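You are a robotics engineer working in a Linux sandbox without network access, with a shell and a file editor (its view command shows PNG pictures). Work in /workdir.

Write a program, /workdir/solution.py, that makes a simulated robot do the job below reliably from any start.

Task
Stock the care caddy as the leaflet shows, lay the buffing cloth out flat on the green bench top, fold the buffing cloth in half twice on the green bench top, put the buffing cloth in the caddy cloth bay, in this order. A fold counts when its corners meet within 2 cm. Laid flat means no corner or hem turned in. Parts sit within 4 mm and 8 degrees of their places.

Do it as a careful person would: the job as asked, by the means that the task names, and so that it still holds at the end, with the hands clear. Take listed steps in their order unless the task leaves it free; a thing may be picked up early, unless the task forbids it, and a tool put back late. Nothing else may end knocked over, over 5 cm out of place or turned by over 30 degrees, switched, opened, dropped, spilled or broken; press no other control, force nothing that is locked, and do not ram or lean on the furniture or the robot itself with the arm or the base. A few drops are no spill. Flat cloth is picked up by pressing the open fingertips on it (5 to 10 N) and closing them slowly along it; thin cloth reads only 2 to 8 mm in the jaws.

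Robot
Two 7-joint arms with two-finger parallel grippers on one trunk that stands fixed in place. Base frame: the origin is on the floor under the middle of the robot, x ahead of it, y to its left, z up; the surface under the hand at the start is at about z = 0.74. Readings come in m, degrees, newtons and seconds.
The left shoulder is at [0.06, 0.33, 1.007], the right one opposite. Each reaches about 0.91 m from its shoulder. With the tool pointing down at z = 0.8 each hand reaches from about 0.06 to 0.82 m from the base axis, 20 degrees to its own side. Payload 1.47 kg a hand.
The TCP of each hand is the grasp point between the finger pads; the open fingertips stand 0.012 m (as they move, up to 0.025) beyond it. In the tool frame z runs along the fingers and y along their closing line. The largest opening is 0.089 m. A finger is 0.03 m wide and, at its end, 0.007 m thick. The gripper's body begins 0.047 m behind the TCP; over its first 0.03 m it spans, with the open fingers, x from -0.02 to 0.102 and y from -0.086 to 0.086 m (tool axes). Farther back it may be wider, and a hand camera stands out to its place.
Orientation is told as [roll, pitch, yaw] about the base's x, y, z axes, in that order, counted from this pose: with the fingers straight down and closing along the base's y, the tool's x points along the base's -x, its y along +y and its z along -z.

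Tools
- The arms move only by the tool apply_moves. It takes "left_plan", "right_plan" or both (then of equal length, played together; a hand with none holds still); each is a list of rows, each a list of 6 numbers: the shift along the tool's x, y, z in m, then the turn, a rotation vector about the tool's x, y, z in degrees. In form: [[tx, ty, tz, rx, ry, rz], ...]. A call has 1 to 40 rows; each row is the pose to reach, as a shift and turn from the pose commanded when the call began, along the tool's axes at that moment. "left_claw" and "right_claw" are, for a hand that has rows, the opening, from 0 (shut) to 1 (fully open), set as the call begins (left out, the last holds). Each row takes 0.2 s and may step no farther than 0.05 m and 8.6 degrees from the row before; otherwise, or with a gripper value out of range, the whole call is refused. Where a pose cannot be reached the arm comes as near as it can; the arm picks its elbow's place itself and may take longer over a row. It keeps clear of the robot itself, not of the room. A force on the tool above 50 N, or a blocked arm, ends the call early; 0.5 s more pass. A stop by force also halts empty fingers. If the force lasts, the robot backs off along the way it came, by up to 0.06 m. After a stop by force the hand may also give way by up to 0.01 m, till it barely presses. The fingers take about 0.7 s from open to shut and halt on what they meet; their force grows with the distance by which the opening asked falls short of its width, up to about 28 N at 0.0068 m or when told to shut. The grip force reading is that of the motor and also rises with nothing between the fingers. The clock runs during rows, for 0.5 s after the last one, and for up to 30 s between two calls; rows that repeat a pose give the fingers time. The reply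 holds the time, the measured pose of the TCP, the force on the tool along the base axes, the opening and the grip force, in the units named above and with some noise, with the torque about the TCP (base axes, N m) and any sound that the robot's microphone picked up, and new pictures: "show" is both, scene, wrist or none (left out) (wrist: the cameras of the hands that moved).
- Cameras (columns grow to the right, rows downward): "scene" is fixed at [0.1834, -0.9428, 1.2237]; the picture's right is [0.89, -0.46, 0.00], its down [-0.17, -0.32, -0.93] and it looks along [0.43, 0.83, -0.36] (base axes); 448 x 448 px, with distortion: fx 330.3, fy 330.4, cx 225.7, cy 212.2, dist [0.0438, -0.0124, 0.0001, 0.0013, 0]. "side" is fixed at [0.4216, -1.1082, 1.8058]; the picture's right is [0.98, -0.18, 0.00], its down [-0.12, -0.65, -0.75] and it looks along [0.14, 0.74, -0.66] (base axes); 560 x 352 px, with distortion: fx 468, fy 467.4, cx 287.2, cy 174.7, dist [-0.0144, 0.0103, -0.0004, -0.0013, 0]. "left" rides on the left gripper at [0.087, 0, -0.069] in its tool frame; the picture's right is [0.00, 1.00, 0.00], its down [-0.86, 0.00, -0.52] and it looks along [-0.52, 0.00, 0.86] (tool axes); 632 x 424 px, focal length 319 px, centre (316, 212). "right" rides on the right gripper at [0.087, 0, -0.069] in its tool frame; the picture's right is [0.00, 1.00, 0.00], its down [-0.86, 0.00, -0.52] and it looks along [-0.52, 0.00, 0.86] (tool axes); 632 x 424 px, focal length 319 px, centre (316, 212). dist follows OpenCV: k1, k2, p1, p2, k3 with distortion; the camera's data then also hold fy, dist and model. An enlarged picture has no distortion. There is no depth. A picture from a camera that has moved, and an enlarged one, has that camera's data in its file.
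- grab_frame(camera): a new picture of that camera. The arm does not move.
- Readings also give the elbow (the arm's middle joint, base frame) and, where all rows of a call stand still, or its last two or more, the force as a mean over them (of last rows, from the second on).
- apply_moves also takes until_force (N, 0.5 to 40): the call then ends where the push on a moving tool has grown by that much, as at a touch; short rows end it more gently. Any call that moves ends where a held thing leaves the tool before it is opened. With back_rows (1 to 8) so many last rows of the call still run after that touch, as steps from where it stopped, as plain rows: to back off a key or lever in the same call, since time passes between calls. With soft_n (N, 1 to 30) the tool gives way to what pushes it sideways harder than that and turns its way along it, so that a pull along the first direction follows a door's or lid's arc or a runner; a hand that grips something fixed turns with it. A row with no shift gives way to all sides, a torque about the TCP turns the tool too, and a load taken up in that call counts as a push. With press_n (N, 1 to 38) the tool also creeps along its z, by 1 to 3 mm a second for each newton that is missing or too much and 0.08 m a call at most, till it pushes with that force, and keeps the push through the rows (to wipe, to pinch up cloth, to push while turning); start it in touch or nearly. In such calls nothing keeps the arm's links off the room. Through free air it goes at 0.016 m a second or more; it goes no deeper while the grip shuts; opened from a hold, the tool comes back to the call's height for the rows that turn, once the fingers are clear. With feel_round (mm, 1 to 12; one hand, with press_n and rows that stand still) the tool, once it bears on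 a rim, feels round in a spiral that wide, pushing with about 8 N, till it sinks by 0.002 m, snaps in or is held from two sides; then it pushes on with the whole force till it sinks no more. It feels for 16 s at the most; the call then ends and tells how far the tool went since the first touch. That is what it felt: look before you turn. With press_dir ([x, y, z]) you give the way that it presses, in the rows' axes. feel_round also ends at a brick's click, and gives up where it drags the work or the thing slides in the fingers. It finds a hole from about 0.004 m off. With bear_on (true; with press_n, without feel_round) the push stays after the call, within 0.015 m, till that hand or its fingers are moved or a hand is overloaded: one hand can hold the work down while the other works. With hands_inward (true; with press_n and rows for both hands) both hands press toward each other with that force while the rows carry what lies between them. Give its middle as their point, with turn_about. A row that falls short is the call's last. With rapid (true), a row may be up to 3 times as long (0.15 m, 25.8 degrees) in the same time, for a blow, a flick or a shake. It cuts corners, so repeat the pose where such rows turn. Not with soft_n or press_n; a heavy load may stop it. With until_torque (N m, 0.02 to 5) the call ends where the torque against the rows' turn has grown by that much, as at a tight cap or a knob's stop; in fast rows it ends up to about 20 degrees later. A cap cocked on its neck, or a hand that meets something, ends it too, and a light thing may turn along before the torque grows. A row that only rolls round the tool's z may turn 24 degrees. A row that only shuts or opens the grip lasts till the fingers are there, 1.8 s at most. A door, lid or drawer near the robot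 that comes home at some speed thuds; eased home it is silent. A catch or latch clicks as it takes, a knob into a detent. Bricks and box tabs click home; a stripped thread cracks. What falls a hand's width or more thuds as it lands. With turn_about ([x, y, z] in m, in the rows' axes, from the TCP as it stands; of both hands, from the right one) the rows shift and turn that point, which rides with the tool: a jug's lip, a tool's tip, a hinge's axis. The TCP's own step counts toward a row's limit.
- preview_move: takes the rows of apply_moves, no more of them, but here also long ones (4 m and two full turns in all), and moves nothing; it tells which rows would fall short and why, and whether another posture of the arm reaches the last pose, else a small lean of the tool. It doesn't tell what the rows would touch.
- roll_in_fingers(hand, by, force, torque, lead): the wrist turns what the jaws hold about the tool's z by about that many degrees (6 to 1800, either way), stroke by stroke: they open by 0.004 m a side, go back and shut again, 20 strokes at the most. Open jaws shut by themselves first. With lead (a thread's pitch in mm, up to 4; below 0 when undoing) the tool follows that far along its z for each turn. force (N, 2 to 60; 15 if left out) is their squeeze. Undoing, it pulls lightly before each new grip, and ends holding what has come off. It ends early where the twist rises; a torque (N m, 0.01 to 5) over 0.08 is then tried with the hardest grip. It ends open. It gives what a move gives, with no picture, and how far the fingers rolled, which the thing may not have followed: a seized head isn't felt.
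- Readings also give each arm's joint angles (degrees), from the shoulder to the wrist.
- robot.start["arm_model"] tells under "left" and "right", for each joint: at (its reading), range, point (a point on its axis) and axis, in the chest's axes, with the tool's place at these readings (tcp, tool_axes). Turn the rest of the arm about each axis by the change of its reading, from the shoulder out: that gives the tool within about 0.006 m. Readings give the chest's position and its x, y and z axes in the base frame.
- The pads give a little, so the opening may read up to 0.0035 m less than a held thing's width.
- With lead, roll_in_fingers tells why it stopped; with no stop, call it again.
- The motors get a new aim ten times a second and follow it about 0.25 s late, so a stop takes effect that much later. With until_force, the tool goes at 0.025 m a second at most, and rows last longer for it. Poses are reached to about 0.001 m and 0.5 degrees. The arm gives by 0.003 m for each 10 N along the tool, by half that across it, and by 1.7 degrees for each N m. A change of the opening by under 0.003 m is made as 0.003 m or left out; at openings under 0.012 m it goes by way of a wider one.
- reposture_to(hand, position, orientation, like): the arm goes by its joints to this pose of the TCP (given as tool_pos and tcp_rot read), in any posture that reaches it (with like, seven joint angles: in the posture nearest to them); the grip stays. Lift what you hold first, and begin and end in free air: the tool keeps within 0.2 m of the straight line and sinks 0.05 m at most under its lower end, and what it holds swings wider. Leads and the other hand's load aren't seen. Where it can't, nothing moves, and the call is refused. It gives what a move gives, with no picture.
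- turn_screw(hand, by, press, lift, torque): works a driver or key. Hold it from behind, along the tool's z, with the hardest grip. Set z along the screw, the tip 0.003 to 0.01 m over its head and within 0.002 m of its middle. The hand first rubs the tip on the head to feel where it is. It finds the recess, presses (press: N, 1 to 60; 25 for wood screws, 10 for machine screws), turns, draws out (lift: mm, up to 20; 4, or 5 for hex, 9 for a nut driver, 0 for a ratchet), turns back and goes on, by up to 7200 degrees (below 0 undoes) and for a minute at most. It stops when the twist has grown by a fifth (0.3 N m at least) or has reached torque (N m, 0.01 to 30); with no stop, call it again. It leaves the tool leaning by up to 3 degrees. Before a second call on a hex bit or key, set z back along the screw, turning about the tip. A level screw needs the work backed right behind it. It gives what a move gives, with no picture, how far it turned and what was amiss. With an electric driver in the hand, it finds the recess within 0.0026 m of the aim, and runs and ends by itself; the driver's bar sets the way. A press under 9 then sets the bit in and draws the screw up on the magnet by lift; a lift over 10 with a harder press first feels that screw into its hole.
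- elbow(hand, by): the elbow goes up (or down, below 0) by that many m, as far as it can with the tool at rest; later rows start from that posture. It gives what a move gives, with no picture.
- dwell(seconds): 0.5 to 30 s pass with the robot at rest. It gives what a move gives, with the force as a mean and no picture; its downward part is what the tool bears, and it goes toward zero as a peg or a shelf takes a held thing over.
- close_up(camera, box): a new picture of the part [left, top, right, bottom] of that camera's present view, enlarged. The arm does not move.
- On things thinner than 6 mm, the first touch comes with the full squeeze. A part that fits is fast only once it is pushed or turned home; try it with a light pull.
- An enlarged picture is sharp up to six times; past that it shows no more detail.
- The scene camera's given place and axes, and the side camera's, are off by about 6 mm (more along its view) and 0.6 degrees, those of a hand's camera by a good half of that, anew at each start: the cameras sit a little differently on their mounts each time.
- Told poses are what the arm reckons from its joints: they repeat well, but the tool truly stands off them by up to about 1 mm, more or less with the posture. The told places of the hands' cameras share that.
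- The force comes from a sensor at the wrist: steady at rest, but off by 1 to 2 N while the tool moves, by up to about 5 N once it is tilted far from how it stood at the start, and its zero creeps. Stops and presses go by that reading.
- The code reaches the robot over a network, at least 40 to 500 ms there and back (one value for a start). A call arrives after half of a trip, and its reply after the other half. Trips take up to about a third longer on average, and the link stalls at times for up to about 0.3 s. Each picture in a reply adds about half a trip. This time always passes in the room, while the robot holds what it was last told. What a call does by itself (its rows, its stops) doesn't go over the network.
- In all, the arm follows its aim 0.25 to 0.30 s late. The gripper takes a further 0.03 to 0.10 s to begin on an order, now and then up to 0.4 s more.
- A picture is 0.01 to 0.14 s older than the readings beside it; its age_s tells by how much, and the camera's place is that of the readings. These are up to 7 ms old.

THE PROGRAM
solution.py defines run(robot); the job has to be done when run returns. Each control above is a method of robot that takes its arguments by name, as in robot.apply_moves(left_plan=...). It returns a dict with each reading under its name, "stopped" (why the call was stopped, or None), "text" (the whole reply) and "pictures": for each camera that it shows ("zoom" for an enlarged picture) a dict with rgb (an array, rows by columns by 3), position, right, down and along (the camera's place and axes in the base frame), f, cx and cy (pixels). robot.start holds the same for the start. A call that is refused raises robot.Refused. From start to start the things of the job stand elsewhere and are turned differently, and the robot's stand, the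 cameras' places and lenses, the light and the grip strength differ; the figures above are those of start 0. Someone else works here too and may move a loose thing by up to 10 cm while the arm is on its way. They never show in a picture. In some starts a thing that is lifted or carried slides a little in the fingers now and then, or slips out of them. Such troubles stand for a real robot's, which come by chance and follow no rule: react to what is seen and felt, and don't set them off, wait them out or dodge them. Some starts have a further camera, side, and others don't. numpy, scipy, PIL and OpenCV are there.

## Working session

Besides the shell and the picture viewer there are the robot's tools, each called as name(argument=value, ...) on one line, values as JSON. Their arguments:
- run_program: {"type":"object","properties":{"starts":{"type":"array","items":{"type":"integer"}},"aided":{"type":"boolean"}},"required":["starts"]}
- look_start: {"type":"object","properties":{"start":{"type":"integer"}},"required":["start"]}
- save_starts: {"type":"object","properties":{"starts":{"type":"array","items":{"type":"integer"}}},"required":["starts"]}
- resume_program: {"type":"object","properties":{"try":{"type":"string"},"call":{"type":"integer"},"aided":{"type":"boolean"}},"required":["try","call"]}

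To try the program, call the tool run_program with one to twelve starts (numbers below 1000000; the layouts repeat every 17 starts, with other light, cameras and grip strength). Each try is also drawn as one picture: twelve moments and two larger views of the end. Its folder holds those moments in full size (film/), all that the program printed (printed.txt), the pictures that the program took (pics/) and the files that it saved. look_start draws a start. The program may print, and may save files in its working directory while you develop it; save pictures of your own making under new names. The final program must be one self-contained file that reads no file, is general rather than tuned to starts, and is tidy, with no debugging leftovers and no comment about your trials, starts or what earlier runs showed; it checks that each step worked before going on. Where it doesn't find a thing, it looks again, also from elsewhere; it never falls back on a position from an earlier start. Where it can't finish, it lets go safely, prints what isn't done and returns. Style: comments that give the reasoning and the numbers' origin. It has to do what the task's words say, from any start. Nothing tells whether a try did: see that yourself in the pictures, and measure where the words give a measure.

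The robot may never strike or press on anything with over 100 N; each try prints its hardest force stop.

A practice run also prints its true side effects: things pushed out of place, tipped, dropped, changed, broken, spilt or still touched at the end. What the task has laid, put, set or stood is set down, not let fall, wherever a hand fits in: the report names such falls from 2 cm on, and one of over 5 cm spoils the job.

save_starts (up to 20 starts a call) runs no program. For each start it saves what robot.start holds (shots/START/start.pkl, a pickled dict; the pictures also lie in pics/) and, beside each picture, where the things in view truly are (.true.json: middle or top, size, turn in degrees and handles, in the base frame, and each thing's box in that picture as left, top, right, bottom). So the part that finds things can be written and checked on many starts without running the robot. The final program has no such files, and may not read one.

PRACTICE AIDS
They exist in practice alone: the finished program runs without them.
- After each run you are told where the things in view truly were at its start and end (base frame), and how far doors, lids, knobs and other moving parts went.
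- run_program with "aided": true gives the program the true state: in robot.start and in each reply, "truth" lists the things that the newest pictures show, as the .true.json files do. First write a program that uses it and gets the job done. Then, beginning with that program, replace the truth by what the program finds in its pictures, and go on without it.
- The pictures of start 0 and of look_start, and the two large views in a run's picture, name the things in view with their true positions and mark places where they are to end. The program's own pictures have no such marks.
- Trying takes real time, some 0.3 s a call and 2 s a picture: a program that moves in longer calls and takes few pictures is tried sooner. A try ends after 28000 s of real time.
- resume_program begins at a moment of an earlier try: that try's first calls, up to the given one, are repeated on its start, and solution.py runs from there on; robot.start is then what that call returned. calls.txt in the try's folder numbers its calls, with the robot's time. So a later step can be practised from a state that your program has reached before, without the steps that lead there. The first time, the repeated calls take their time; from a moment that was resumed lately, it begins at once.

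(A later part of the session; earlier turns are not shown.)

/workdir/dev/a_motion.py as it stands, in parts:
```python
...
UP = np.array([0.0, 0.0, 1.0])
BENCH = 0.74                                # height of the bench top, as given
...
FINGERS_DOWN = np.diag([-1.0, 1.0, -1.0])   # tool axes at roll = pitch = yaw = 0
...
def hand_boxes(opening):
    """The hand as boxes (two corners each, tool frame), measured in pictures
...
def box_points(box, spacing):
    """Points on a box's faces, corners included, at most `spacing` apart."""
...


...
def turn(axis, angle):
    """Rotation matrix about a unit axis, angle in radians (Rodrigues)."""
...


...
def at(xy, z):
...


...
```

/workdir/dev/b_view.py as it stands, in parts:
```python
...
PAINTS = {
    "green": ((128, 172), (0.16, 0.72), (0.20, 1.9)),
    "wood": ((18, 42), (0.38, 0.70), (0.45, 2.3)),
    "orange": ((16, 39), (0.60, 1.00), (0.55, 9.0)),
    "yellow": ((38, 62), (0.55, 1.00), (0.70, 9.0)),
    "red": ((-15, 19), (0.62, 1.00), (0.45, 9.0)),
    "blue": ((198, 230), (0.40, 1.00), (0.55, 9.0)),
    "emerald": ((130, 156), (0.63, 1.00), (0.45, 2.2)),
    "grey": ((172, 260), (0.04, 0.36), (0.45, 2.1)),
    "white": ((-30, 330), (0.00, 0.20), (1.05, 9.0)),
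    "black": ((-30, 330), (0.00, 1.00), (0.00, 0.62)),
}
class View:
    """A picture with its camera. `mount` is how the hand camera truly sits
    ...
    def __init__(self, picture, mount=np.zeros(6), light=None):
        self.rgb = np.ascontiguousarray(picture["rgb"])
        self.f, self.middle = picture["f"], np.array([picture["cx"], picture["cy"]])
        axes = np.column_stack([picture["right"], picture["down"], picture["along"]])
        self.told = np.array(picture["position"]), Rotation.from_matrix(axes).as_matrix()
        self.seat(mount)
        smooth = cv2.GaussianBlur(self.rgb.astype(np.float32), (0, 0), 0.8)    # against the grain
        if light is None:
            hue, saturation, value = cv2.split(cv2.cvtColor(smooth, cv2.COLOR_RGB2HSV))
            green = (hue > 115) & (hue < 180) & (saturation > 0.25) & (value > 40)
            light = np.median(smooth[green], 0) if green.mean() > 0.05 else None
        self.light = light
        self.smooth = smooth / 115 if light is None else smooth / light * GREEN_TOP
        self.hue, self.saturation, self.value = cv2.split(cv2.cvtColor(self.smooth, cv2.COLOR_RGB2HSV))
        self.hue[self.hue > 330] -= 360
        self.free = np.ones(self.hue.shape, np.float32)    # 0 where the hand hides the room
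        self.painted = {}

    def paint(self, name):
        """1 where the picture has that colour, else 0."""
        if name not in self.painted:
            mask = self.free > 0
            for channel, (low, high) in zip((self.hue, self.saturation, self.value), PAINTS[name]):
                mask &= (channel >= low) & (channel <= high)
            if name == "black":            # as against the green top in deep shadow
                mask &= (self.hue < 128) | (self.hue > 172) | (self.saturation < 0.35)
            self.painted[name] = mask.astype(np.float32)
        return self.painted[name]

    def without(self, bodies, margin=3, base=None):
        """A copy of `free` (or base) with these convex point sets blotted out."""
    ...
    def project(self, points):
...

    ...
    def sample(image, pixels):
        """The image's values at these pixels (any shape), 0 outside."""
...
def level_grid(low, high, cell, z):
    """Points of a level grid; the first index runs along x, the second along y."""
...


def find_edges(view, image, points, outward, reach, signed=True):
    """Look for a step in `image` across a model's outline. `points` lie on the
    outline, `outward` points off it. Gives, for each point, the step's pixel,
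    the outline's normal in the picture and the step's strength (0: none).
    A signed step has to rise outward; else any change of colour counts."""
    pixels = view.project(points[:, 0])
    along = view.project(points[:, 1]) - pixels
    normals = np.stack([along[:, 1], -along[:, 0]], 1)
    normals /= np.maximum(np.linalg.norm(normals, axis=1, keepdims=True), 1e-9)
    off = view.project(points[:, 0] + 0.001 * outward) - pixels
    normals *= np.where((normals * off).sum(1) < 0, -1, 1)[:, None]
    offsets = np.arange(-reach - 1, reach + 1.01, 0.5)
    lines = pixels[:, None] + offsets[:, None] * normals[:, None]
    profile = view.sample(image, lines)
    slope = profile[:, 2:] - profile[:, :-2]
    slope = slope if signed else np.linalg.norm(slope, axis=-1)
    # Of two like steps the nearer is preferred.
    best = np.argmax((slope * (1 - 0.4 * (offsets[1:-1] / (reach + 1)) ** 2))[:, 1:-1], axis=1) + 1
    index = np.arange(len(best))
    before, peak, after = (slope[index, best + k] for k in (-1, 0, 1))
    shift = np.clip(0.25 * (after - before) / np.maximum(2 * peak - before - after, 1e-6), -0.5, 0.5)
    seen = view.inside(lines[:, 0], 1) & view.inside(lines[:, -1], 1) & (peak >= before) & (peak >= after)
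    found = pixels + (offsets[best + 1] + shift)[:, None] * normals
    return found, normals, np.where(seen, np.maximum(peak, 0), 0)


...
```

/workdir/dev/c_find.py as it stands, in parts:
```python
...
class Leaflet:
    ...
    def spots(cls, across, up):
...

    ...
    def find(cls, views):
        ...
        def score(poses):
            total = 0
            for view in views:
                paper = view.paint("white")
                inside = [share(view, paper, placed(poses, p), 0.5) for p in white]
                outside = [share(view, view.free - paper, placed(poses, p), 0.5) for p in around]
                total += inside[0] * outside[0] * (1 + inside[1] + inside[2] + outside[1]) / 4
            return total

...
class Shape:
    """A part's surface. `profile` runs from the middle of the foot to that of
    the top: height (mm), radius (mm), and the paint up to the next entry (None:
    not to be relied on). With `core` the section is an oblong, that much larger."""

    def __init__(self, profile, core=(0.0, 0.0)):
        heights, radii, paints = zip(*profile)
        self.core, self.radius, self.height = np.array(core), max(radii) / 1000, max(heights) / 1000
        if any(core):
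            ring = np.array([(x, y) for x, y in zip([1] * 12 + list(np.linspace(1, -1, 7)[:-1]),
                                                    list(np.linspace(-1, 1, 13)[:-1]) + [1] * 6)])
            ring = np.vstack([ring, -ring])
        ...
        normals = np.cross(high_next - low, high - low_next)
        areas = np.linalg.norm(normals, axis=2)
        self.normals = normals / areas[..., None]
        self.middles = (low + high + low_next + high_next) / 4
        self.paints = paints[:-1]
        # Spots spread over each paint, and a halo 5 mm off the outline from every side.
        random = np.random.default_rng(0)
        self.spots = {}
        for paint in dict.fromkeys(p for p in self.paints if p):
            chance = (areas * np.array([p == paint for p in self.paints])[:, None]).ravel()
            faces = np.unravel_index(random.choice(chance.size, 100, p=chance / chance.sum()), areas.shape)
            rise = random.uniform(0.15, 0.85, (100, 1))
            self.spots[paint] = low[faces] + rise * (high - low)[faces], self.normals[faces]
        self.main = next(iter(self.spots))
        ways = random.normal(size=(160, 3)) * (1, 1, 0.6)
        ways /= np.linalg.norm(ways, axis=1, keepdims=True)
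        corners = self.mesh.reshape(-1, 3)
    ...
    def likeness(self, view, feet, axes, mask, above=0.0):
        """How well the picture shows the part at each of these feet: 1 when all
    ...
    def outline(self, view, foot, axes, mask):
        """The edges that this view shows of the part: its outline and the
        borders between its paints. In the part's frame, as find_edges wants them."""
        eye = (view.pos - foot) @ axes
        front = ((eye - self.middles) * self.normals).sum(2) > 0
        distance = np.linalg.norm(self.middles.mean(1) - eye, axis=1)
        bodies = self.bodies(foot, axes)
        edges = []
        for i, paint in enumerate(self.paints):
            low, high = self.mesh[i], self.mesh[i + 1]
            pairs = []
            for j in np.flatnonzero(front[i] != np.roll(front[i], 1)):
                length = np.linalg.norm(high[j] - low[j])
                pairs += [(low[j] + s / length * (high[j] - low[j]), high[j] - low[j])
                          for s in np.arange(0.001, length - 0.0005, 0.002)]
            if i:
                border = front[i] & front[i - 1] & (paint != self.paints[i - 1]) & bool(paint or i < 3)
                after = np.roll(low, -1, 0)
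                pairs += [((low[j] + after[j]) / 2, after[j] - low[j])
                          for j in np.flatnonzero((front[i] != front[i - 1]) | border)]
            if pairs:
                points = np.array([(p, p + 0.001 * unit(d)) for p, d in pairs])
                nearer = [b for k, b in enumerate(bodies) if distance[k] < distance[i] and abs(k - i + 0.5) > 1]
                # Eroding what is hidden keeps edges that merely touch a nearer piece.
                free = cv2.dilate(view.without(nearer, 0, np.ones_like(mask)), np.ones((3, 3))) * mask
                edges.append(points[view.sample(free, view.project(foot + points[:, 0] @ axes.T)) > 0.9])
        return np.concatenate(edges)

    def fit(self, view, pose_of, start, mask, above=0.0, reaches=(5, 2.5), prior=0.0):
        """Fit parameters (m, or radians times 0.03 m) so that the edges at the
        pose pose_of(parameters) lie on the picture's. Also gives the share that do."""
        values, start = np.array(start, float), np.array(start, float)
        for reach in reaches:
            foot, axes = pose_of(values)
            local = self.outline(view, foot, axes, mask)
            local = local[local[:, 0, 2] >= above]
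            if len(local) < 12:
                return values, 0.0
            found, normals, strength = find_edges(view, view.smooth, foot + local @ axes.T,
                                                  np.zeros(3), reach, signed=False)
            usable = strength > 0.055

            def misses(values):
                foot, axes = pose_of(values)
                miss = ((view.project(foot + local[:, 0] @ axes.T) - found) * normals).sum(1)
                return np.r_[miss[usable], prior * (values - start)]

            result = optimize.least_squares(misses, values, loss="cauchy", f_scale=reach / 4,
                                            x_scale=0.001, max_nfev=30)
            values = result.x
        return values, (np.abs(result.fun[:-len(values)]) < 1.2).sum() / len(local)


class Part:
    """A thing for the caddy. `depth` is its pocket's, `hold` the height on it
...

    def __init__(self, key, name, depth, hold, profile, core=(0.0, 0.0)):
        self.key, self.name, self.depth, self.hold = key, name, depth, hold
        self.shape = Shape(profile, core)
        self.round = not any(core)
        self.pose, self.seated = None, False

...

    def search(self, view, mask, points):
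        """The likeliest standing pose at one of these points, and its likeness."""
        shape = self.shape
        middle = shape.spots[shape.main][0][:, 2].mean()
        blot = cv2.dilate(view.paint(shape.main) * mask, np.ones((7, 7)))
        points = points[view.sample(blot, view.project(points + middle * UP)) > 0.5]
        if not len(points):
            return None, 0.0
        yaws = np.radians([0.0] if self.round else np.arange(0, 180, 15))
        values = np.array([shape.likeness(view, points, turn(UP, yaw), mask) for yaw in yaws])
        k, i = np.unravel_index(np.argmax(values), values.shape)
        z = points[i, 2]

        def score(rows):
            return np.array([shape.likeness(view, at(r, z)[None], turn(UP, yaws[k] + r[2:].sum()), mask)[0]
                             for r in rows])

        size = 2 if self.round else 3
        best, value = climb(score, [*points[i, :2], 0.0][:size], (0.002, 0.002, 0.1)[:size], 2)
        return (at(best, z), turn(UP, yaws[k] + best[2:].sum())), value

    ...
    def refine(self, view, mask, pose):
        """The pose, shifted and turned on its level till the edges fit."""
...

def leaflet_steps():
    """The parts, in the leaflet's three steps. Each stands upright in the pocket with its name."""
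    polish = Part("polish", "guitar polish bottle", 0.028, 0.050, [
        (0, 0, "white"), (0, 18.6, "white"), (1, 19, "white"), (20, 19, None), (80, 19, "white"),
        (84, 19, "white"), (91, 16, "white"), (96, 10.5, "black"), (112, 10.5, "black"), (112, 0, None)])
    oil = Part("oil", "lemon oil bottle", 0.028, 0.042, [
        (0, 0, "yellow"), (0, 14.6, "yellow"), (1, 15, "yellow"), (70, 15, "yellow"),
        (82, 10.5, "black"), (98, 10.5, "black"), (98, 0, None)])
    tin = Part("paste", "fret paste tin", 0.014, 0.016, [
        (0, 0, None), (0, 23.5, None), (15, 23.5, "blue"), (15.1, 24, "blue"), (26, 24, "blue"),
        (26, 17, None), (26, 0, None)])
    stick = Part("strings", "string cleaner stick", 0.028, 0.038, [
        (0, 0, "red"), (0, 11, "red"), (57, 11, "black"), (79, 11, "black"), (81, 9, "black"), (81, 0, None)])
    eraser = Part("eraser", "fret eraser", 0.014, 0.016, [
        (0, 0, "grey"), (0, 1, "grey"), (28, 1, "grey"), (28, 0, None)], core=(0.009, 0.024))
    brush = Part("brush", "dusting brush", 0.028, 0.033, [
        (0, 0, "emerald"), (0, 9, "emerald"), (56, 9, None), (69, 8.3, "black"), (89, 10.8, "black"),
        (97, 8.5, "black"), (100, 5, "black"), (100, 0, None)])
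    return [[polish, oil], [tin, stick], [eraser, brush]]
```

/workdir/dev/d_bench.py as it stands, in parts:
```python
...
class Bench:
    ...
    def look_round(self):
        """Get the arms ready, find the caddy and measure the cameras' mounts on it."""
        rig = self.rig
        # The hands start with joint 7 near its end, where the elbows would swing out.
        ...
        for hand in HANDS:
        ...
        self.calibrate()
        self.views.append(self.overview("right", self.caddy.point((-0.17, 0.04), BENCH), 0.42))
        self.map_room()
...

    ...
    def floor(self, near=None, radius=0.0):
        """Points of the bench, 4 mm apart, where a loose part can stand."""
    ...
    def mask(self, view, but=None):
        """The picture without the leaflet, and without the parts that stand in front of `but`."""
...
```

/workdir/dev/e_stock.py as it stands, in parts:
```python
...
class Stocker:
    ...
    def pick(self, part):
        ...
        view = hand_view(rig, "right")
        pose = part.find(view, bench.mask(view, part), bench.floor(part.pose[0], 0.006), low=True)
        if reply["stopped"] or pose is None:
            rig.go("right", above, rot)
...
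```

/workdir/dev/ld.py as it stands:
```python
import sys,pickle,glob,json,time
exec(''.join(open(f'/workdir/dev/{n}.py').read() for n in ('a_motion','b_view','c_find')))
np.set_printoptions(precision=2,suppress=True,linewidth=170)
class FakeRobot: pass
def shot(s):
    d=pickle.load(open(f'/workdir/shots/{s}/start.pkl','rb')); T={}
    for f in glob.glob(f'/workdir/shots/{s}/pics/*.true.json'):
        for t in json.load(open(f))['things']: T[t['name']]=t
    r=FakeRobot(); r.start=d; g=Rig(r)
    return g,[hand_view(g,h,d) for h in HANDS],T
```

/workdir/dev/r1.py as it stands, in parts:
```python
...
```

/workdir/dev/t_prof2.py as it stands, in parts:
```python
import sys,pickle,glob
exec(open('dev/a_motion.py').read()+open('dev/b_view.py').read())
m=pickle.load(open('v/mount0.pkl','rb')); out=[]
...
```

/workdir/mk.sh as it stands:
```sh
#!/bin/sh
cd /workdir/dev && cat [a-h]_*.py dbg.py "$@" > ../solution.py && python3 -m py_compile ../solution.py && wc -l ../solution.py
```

View /workdir/v/a.png

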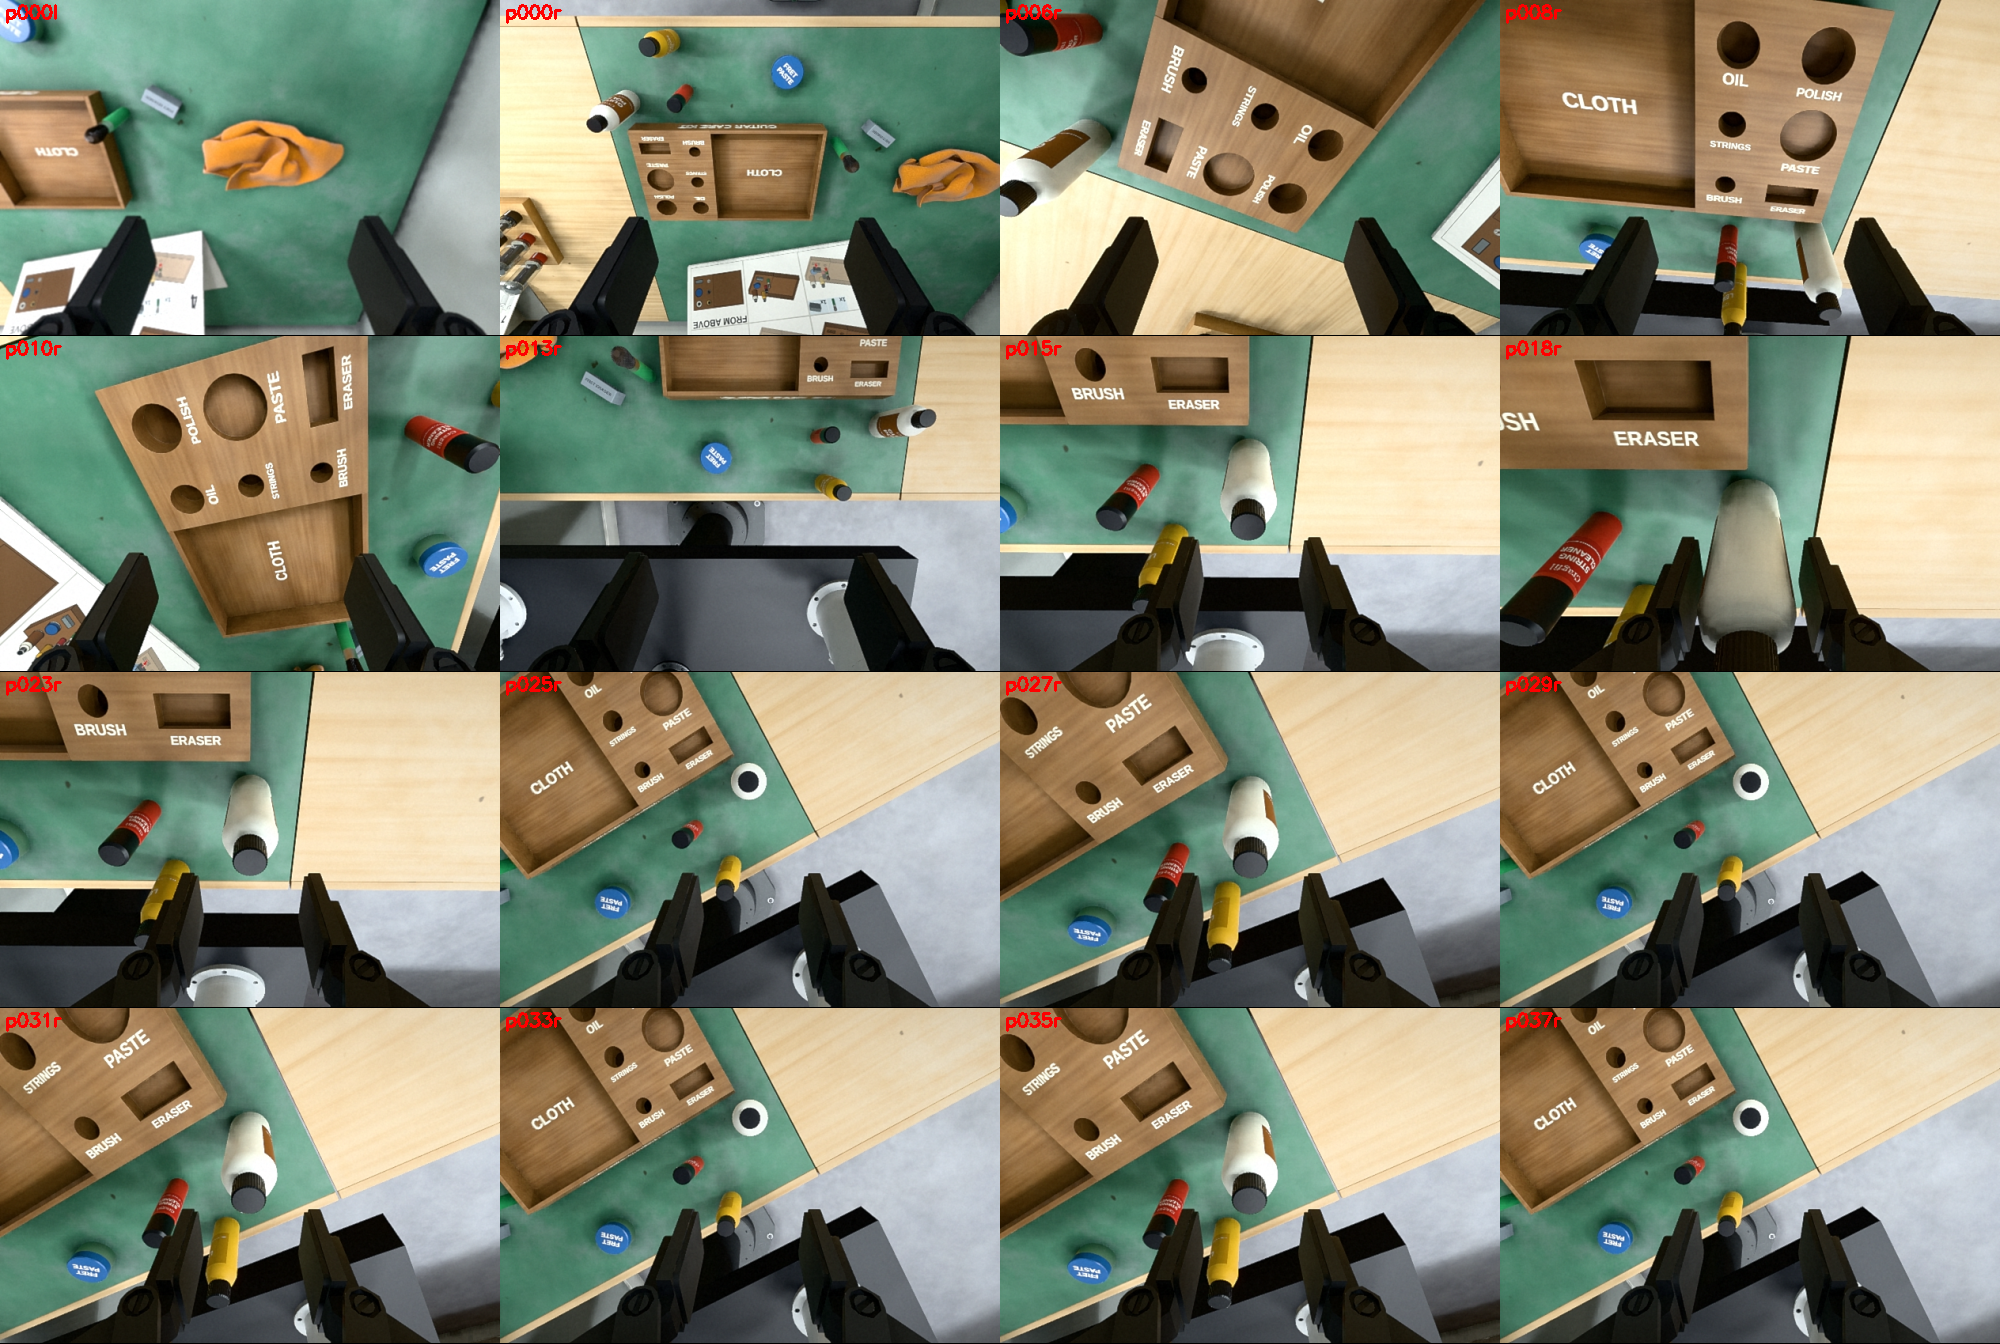

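```bash
cd /workdir && cat >> dev/ld.py <<'E'
def load(f):
    d=pickle.load(open(f,'rb')); v=View(d['pic'],d['mount'],d['light']); h=d['hand']; r=d['read']
    rot=Rotation.from_euler('xyz',r[h+'_tcp_rot'],degrees=True).as_matrix()@FINGERS_DOWN; pos=np.array(r[h+'_tool_pos'])
    v.free=v.without([pos+box_points(b,0.02)@rot.T for b in hand_boxes(r[h+'_gripper_width'])[:10]],margin=4 if d['mount'].any() else 14)
    v.tool=pos,rot; v.d=d
    return v
def montage(ims,cols,name='v/a.png',size=(500,336)):
    ims=[cv2.resize(i,size,interpolation=cv2.INTER_AREA) for i in ims]
    while len(ims)%cols: ims.append(ims[0]*0)
    cv2.imwrite(name,np.vstack([np.hstack(ims[k:k+cols]) for k in range(0,len(ims),cols)]))
E
cat > dev/t_v.py <<'E'
exec(open('dev/ld.py').read())
parts={p.key:p for p in sum(leaflet_steps(),[])}
out=[]
for a in sys.argv[1:]:
    f,key=a.split(':'); v=load(glob.glob(f'runs/{f}*.pkl')[0]); p=parts[key]; t=v.d['truth'][p.name]
    tc=at(t['centre'],t['foot_top_z'][0]); G=level_grid(tc-0.012,tc+0.012,0.004,tc[2]).reshape(-1,3)
    pose,val=p.search(v,v.free,G)
    if pose is None: pose=tc,turn(UP,np.radians(t['yaw']+90))
    pose,ag=p.refine(v,v.free,pose); print(a,round(val,2),round(ag,2),(pose[0]-tc)*1e3)
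    for paint,(P,N) in p.shape.spots.items():
        W=pose[0]+P@pose[1].T; fa=((v.pos-W)*(N@pose[1].T)).sum(1)>0; u=v.project(W[fa])
        print('   ',paint,*[np.percentile(v.sample(c,u),[10,50,90]) for c in (v.hue,v.saturation,v.value)])
    u=v.project(pose[0]+p.shape.mesh.reshape(-1,3)@pose[1].T); c=(u.min(0)+u.max(0))/2; r=np.ptp(u,axis=0).max()*.6+5; k=250/r
    im=cv2.warpAffine(v.rgb[:,:,::-1]*(0.6+0.4*v.free[...,None]),np.array([[k,0,250-k*c[0]],[0,k,250-k*c[1]]]),(500,500),flags=cv2.INTER_CUBIC).clip(0,255).astype(np.uint8)
    loc=p.shape.outline(v,*pose,v.free); W=pose[0]+loc@pose[1].T
    fo,N,st=find_edges(v,v.smooth,W,np.zeros(3),2.5,False)
    for q,f_,s_ in zip(v.project(W[:,0]),fo,st):
        cv2.circle(im,tuple(((q-c)*k+250).round().astype(int).tolist()),1,(255,0,255),-1)
        if s_>0.055: cv2.circle(im,tuple(((f_-c)*k+250).round().astype(int).tolist()),2,(0,255,255),1)
    out.append(im)
montage(out,4,size=(500,500))
E
python3 dev/t_v.py 011_start0/p015:polish 011_start0/p018:polish 011_start0/p023:polish 011_start0/p027:polish 011_start0/p015:strings 011_start0/p013:eraser 011_start0/p013:paste 011_start14/p015:eraser
```

```text
011_start0/p015:polish 0.74 0.71 [-0.48 -1.65  0.  ]
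    white [ 34.23  76.19 210.34] [0.04 0.1  0.22] [0.61 1.35 2.09]
    black [ 41.92 200.84 219.54] [0.07 0.09 0.73] [0.25 0.55 0.68]
011_start0/p018:polish 0.32 0.08 [-0.3   3.65  0.  ]
    white [ 44.24  58.18 102.54] [0.15 0.2  0.53] [0.26 0.83 1.35]
    black [ 0.    0.   40.83] [0.   0.   0.88] [0.   0.   0.19]
011_start0/p023:polish 0.57 0.21 [ 6.64 -2.61  0.  ]
    white [ 43.65  77.79 153.38] [0.06 0.18 0.35] [0.46 1.06 1.87]
    black [ 42.73  73.23 218.19] [0.04 0.07 0.37] [0.25 0.77 2.05]
011_start0/p027:polish 0.61 0.26 [ 9.9  -5.02  0.  ]
    white [ 46.43  60.82 151.92] [0.05 0.2  0.35] [0.32 1.12 2.05]
    black [ 42.37  65.21 187.57] [0.05 0.09 0.55] [0.24 1.14 2.04]
011_start0/p015:strings 0.75 0.88 [-0.65 -0.16  0.  ]
    red [ 8.13 11.15 20.95] [0.41 0.68 0.92] [0.7  1.11 1.5 ]
    black [ 44.14 146.66 211.68] [0.14 0.31 0.86] [0.15 0.42 0.89]
011_start0/p013:eraser 1.0 0.71 [ 0.8  -1.48  0.  ]
    grey [171.43 191.42 197.68] [0.12 0.15 0.28] [0.57 1.12 1.38]
011_start0/p013:paste 1.0 0.91 [-0.24 -0.79  0.  ]
    blue [202.55 210.46 211.55] [0.52 0.69 0.73] [1.12 1.51 1.58]
011_start14/p015:eraser 0.65 0.23 [ 26.98 -49.71   0.  ]
    grey [ 36.19 147.66 151.97] [0.46 0.6  0.92] [0.39 0.49 0.97]
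```

View /workdir/v/a.png

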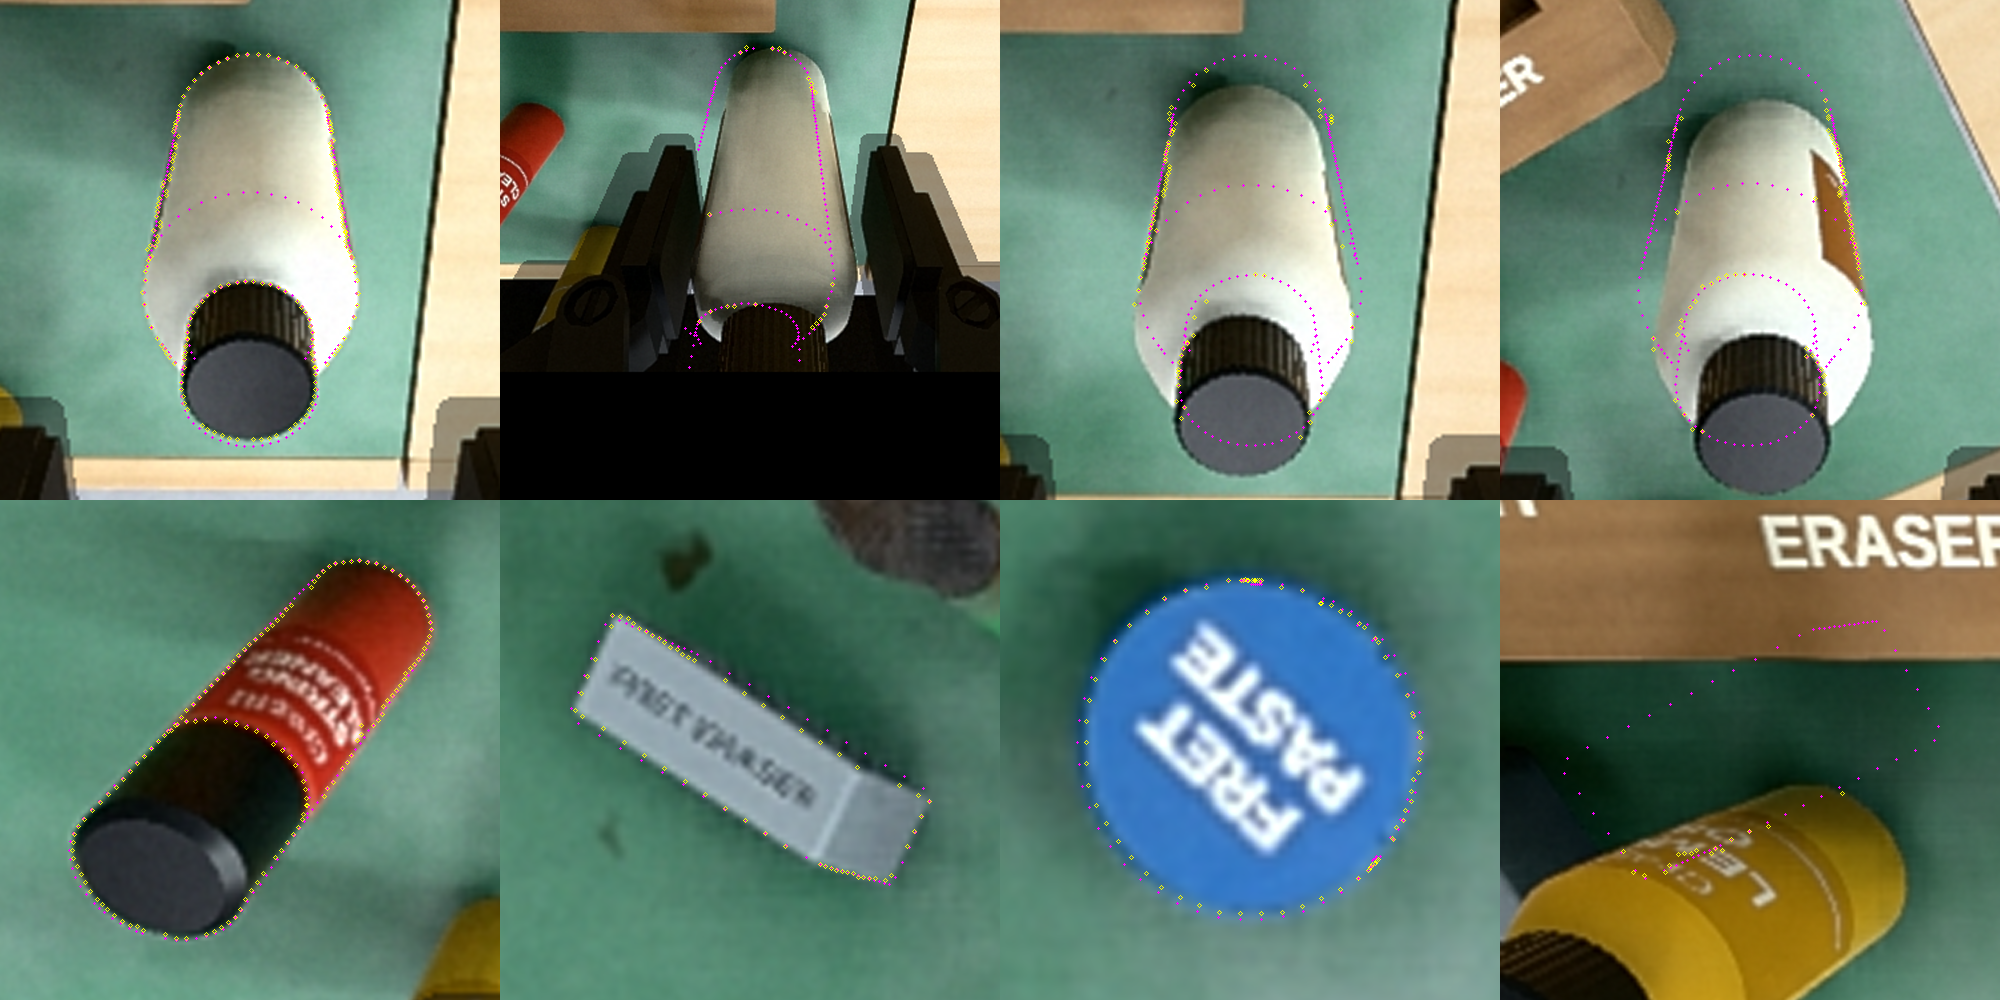

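```bash
cd /workdir && python3 - <<'E'
s=open('dev/b_view.py').read()
s=s.replace('''    "white": ((-30, 330), (0.00, 0.20), (1.05, 9.0)),
    "black": ((-30, 330), (0.00, 1.00), (0.00, 0.62)),''','''    "paper": ((-30, 330), (0.00, 0.20), (1.05, 9.0)),
    "white": ((-30, 330), (0.00, 0.26), (0.60, 9.0)),
    "black": ((-30, 330), (0.00, 1.00), (0.00, 0.80)),''')
s=s.replace('''            if name == "black":            # as against the green top in deep shadow
                mask &= (self.hue < 128) | (self.hue > 172) | (self.saturation < 0.35)''','''            if name in ("black", "white"):     # as against the green top in shadow, or worn pale
                mask &= (self.hue < 128) | (self.hue > 172) | (self.saturation < 0.2) | (self.value < 0.2)''')
s=s.replace('''        self.free = np.ones''','''        self.log = np.log(self.smooth + 0.2)               # in this, edges in shadow count as much
        self.free = np.ones''')
s=s.replace('''"emerald": ((130, 156), (0.63, 1.00), (0.45, 2.2))''','''"emerald": ((130, 156), (0.63, 1.00), (0.30, 2.2))''')
s=s.replace('''(0.55, 1.00), (0.70, 9.0))''','''(0.55, 1.00), (0.45, 9.0))''').replace('''(0.62, 1.00), (0.45, 9.0))''','''(0.62, 1.00), (0.30, 9.0))''').replace('''(0.40, 1.00), (0.55, 9.0))''','''(0.40, 1.00), (0.35, 9.0))''').replace('''(0.04, 0.36), (0.45, 2.1))''','''(0.04, 0.40), (0.25, 2.1))''')
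s=s.replace('''    pixels = view.project(points[:, 0])
    along = view.project(points[:, 1]) - pixels
    normals = np.stack([along[:, 1], -along[:, 0]], 1)
    normals /= np.maximum(np.linalg.norm(normals, axis=1, keepdims=True), 1e-9)
    off =''','''    pixels, normals = edge_pixels(view, points)
    off =''')
s=s.replace('''def find_edges(''','''def edge_pixels(view, points):
    """Pixels and unit normals of edges, each given as a point and a second one along it."""
    pixels = view.project(points[:, 0])
    along = view.project(points[:, 1]) - pixels
    normals = np.stack([along[:, 1], -along[:, 0]], 1)
    return pixels, normals / np.maximum(np.linalg.norm(normals, axis=1, keepdims=True), 1e-9)


def find_edges(''')
open('dev/b_view.py','w').write(s)
s=open('dev/c_find.py').read()
s=s.replace('view.paint("white")','view.paint("paper")')
s=s.replace('''the top: height (mm), radius (mm), and the paint up to the next entry (None:
    not to be relied on). With `core` the section is an oblong, that much larger."""''','''the top: height (mm), radius (mm), and the paint up to the next entry ("metal"
    mirrors what is near; None has print on it). With `core` the section is an oblong."""''')
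s=s.replace("for p in self.paints if p):","for p in self.paints if p in PAINTS):")
s=s.replace("& (paint != self.paints[i - 1]) & bool(paint or i < 3)","& (len({paint, self.paints[i - 1]} - {None}) == 2)")
s=s.replace('''find_edges(view, view.smooth, foot + local @ axes.T,
                                                  np.zeros(3), reach, signed=False)
            usable = strength > 0.055''','''find_edges(view, view.log, foot + local @ axes.T,
                                                  np.zeros(3), reach, signed=False)
            usable = strength > 0.06''')
s=s.replace('''    def fit(self, view, pose_of''','''    def contrast(self, view, foot, axes, shifts, mask, above=0.0):
        """For each shift of the part, how much of its outline lies on edges in the picture."""
        local = self.outline(view, foot, axes, mask)
        points = foot + local[local[:, 0, 2] >= above][::2] @ axes.T
        normals = 1.3 * edge_pixels(view, points)[1]
        pixels = view.project((points[:, 0] + shifts[:, None]).astype(np.float32))
        steps = view.sample(view.log, pixels + normals) - view.sample(view.log, pixels - normals)
        steps = np.minimum(np.linalg.norm(steps, axis=-1), 0.35) * view.sample(mask, pixels)
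        return steps.sum(1) / max(len(points), 20)

    def fit(self, view, pose_of''')
s=s.replace("reaches=(5, 2.5), prior","reaches=(3, 2), prior")
s=s.replace("        return np.concatenate(edges)","        return np.concatenate(edges + [np.zeros((0, 2, 3))])")
a=s.index('    def search(self'); b=s.index('def leaflet_steps')
s=s[:a]+'''    def stances(self):
        """The ways that the part can stand, as axes."""
        return [turn(UP, yaw) for yaw in np.radians([0.0] if self.round else np.arange(0, 180, 12))]

    def find(self, view, mask, points):
        """The part's pose at one of these points, if colours and edges both bear it out."""
        shape = self.shape
        blot = cv2.dilate(view.paint(shape.main) * mask, np.ones((7, 7)))
        middle = shape.spots[shape.main][0].mean(0)
        guesses = []
        for axes in self.stances():
            feet = points[view.sample(blot, view.project(points + axes @ middle)) > 0.5]
            if len(feet):
                values = shape.likeness(view, feet, axes, mask)
                guesses += [(values[i], feet[i], axes) for i in np.argsort(-values)[:150] if values[i] > 0.25]
        best, best_value, tried = None, self.SURE, []
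        for _, foot, axes in sorted(guesses, key=lambda g: -g[0]):
            if len(tried) < 3 and all(np.linalg.norm(foot - t) > 0.02 for t in tried):
                tried.append(foot)
                pose, agreed = self.refine(view, mask, (foot, axes), 0.012)
                value = agreed * shape.likeness(view, pose[0][None], pose[1], mask)[0]
                if value > best_value:
                    best, best_value = pose, value
                    self.last = value / agreed, agreed
        return best

    def refine(self, view, mask, pose, span):
        """The pose, shifted by up to `span` and turned on its level till the
        edges fit; and the share of them that do."""
        foot, axes = pose
        cell = 1.5 * np.linalg.norm(view.pos - foot - axes[:, 2] * self.shape.height / 2) / view.f
        shifts = level_grid((-span, -span), (span, span), cell, 0).reshape(-1, 3)
        angles = np.radians([0] if self.round else [0, -5, 5, -10, 10, -15, 15])
        values = [self.shape.contrast(view, foot, turn(UP, a) @ axes, shifts, mask) for a in angles]
        k, i = np.unravel_index(np.argmax(values), np.shape(values))

        def pose_of(values):
            return foot + shifts[i] + at(values, 0), turn(UP, angles[k] + values[2:].sum() / 0.03) @ axes

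        values, agreed = self.shape.fit(view, pose_of, np.zeros(2 if self.round else 3), mask)
        return pose_of(values), agreed


'''+s[b:]
s=s.replace('''    def __init__(self, key, name''','''    SURE = 0.3      # likeness times the share of fitting edges; other things stay well under it

    def __init__(self, key, name''')
a=s.index('    polish = Part(')
s=s[:a]+'''    polish = Part("polish", "guitar polish bottle", 0.028, 0.050, [
        (0, 0, "white"), (0, 18.6, "white"), (1, 19, "white"), (20, 19, None), (80, 19, "white"),
        (84, 19, "white"), (91, 16, "white"), (96, 10.5, "black"), (111, 10.5, "black"),
        (112, 9.5, "black"), (112, 0, None)])
    oil = Part("oil", "lemon oil bottle", 0.028, 0.042, [
        (0, 0, "yellow"), (0, 14.6, "yellow"), (1, 15, "yellow"), (70, 15, "yellow"),
        (82, 10.5, "black"), (97, 10.5, "black"), (98, 9.5, "black"), (98, 0, None)])
    tin = Part("paste", "fret paste tin", 0.014, 0.016, [
        (0, 0, "metal"), (0, 23.5, "metal"), (15, 23.5, "blue"), (15.1, 24, "blue"), (26, 24, "blue"),
        (26, 17, None), (26, 0, None)])
    stick = Part("strings", "string cleaner stick", 0.028, 0.038, [
        (0, 0, "red"), (0, 11, "red"), (57, 11, "black"), (79, 11, "black"), (81, 9, "black"), (81, 0, None)])
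    eraser = Part("eraser", "fret eraser", 0.014, 0.016, [
        (0, 0, "grey"), (0, 0.3, "grey"), (0.8, 1, "grey"), (27.2, 1, "grey"), (28, 0.3, "grey"),
        (28, 0, None)], core=(0.009, 0.024))
    brush = Part("brush", "dusting brush", 0.028, 0.033, [
        (0, 0, "emerald"), (0, 9, "emerald"), (56, 9, "metal"), (69, 8.3, "black"), (89, 10.8, "black"),
        (97, 8.5, "black"), (100, 5, "black"), (100, 0, None)])
    return [[polish, oil], [tin, stick], [eraser, brush]]
'''
open('dev/c_find.py','w').write(s)
s=open('dev/e_stock.py').read()
s=s.replace('''        pose = part.find(view, bench.mask(view, part), bench.floor(part.pose[0], 0.006), low=True)
        if reply["stopped"] or pose is None:''','''        pose, agreed = part.refine(view, view.free, part.pose, 0.004)
        print('     low',(pose[0]-part.pose[0])@rot*1e3,round(agreed,2))
        if reply["stopped"] or agreed < 0.25:''')
open('dev/e_stock.py','w').write(s)
s=open('dev/d_bench.py').read()
s=s.replace('(-0.17, 0.04), BENCH), 0.42))','(-0.10, 0.06), BENCH), 0.42))')
open('dev/d_bench.py','w').write(s)
s=open('dev/t_v.py').read()
s=s.replace('''    pose,val=p.search(v,v.free,G)
''','''    p.SURE=0; pose=p.find(v,v.free,G)
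''').replace("pose,ag=p.refine(v,v.free,pose);","pose,ag=p.refine(v,v.free,pose,0.004); val=p.shape.likeness(v,pose[0][None],pose[1],v.free)[0];").replace('v.smooth','v.log')
open('dev/t_v.py','w').write(s)
E
python3 dev/t_v.py 011_start0/p015:polish 011_start0/p018:polish 011_start0/p023:polish 011_start0/p027:polish 011_start0/p015:strings 011_start0/p013:eraser 011_start0/p013:paste 011_start14/p015:eraser | grep -v '^  '; ./mk.sh r1.py
```

```text
011_start0/p015:polish 0.85 0.82 [-0.56 -1.45  0.  ]
011_start0/p018:polish 0.56 0.73 [-0.09 -1.78  0.  ]
011_start0/p023:polish 0.87 0.83 [-0.48 -1.16  0.  ]
011_start0/p027:polish 0.96 0.87 [-0.38 -1.35  0.  ]
011_start0/p015:strings 0.76 0.75 [-1.11  0.36  0.  ]
011_start0/p013:eraser 0.93 0.79 [ 0.82 -1.45  0.  ]
011_start0/p013:paste 0.99 0.91 [ 0.03 -1.14  0.  ]
011_start14/p015:eraser 0.4 0.26 [15.39 -8.88  0.  ]
1406 ../solution.py
```

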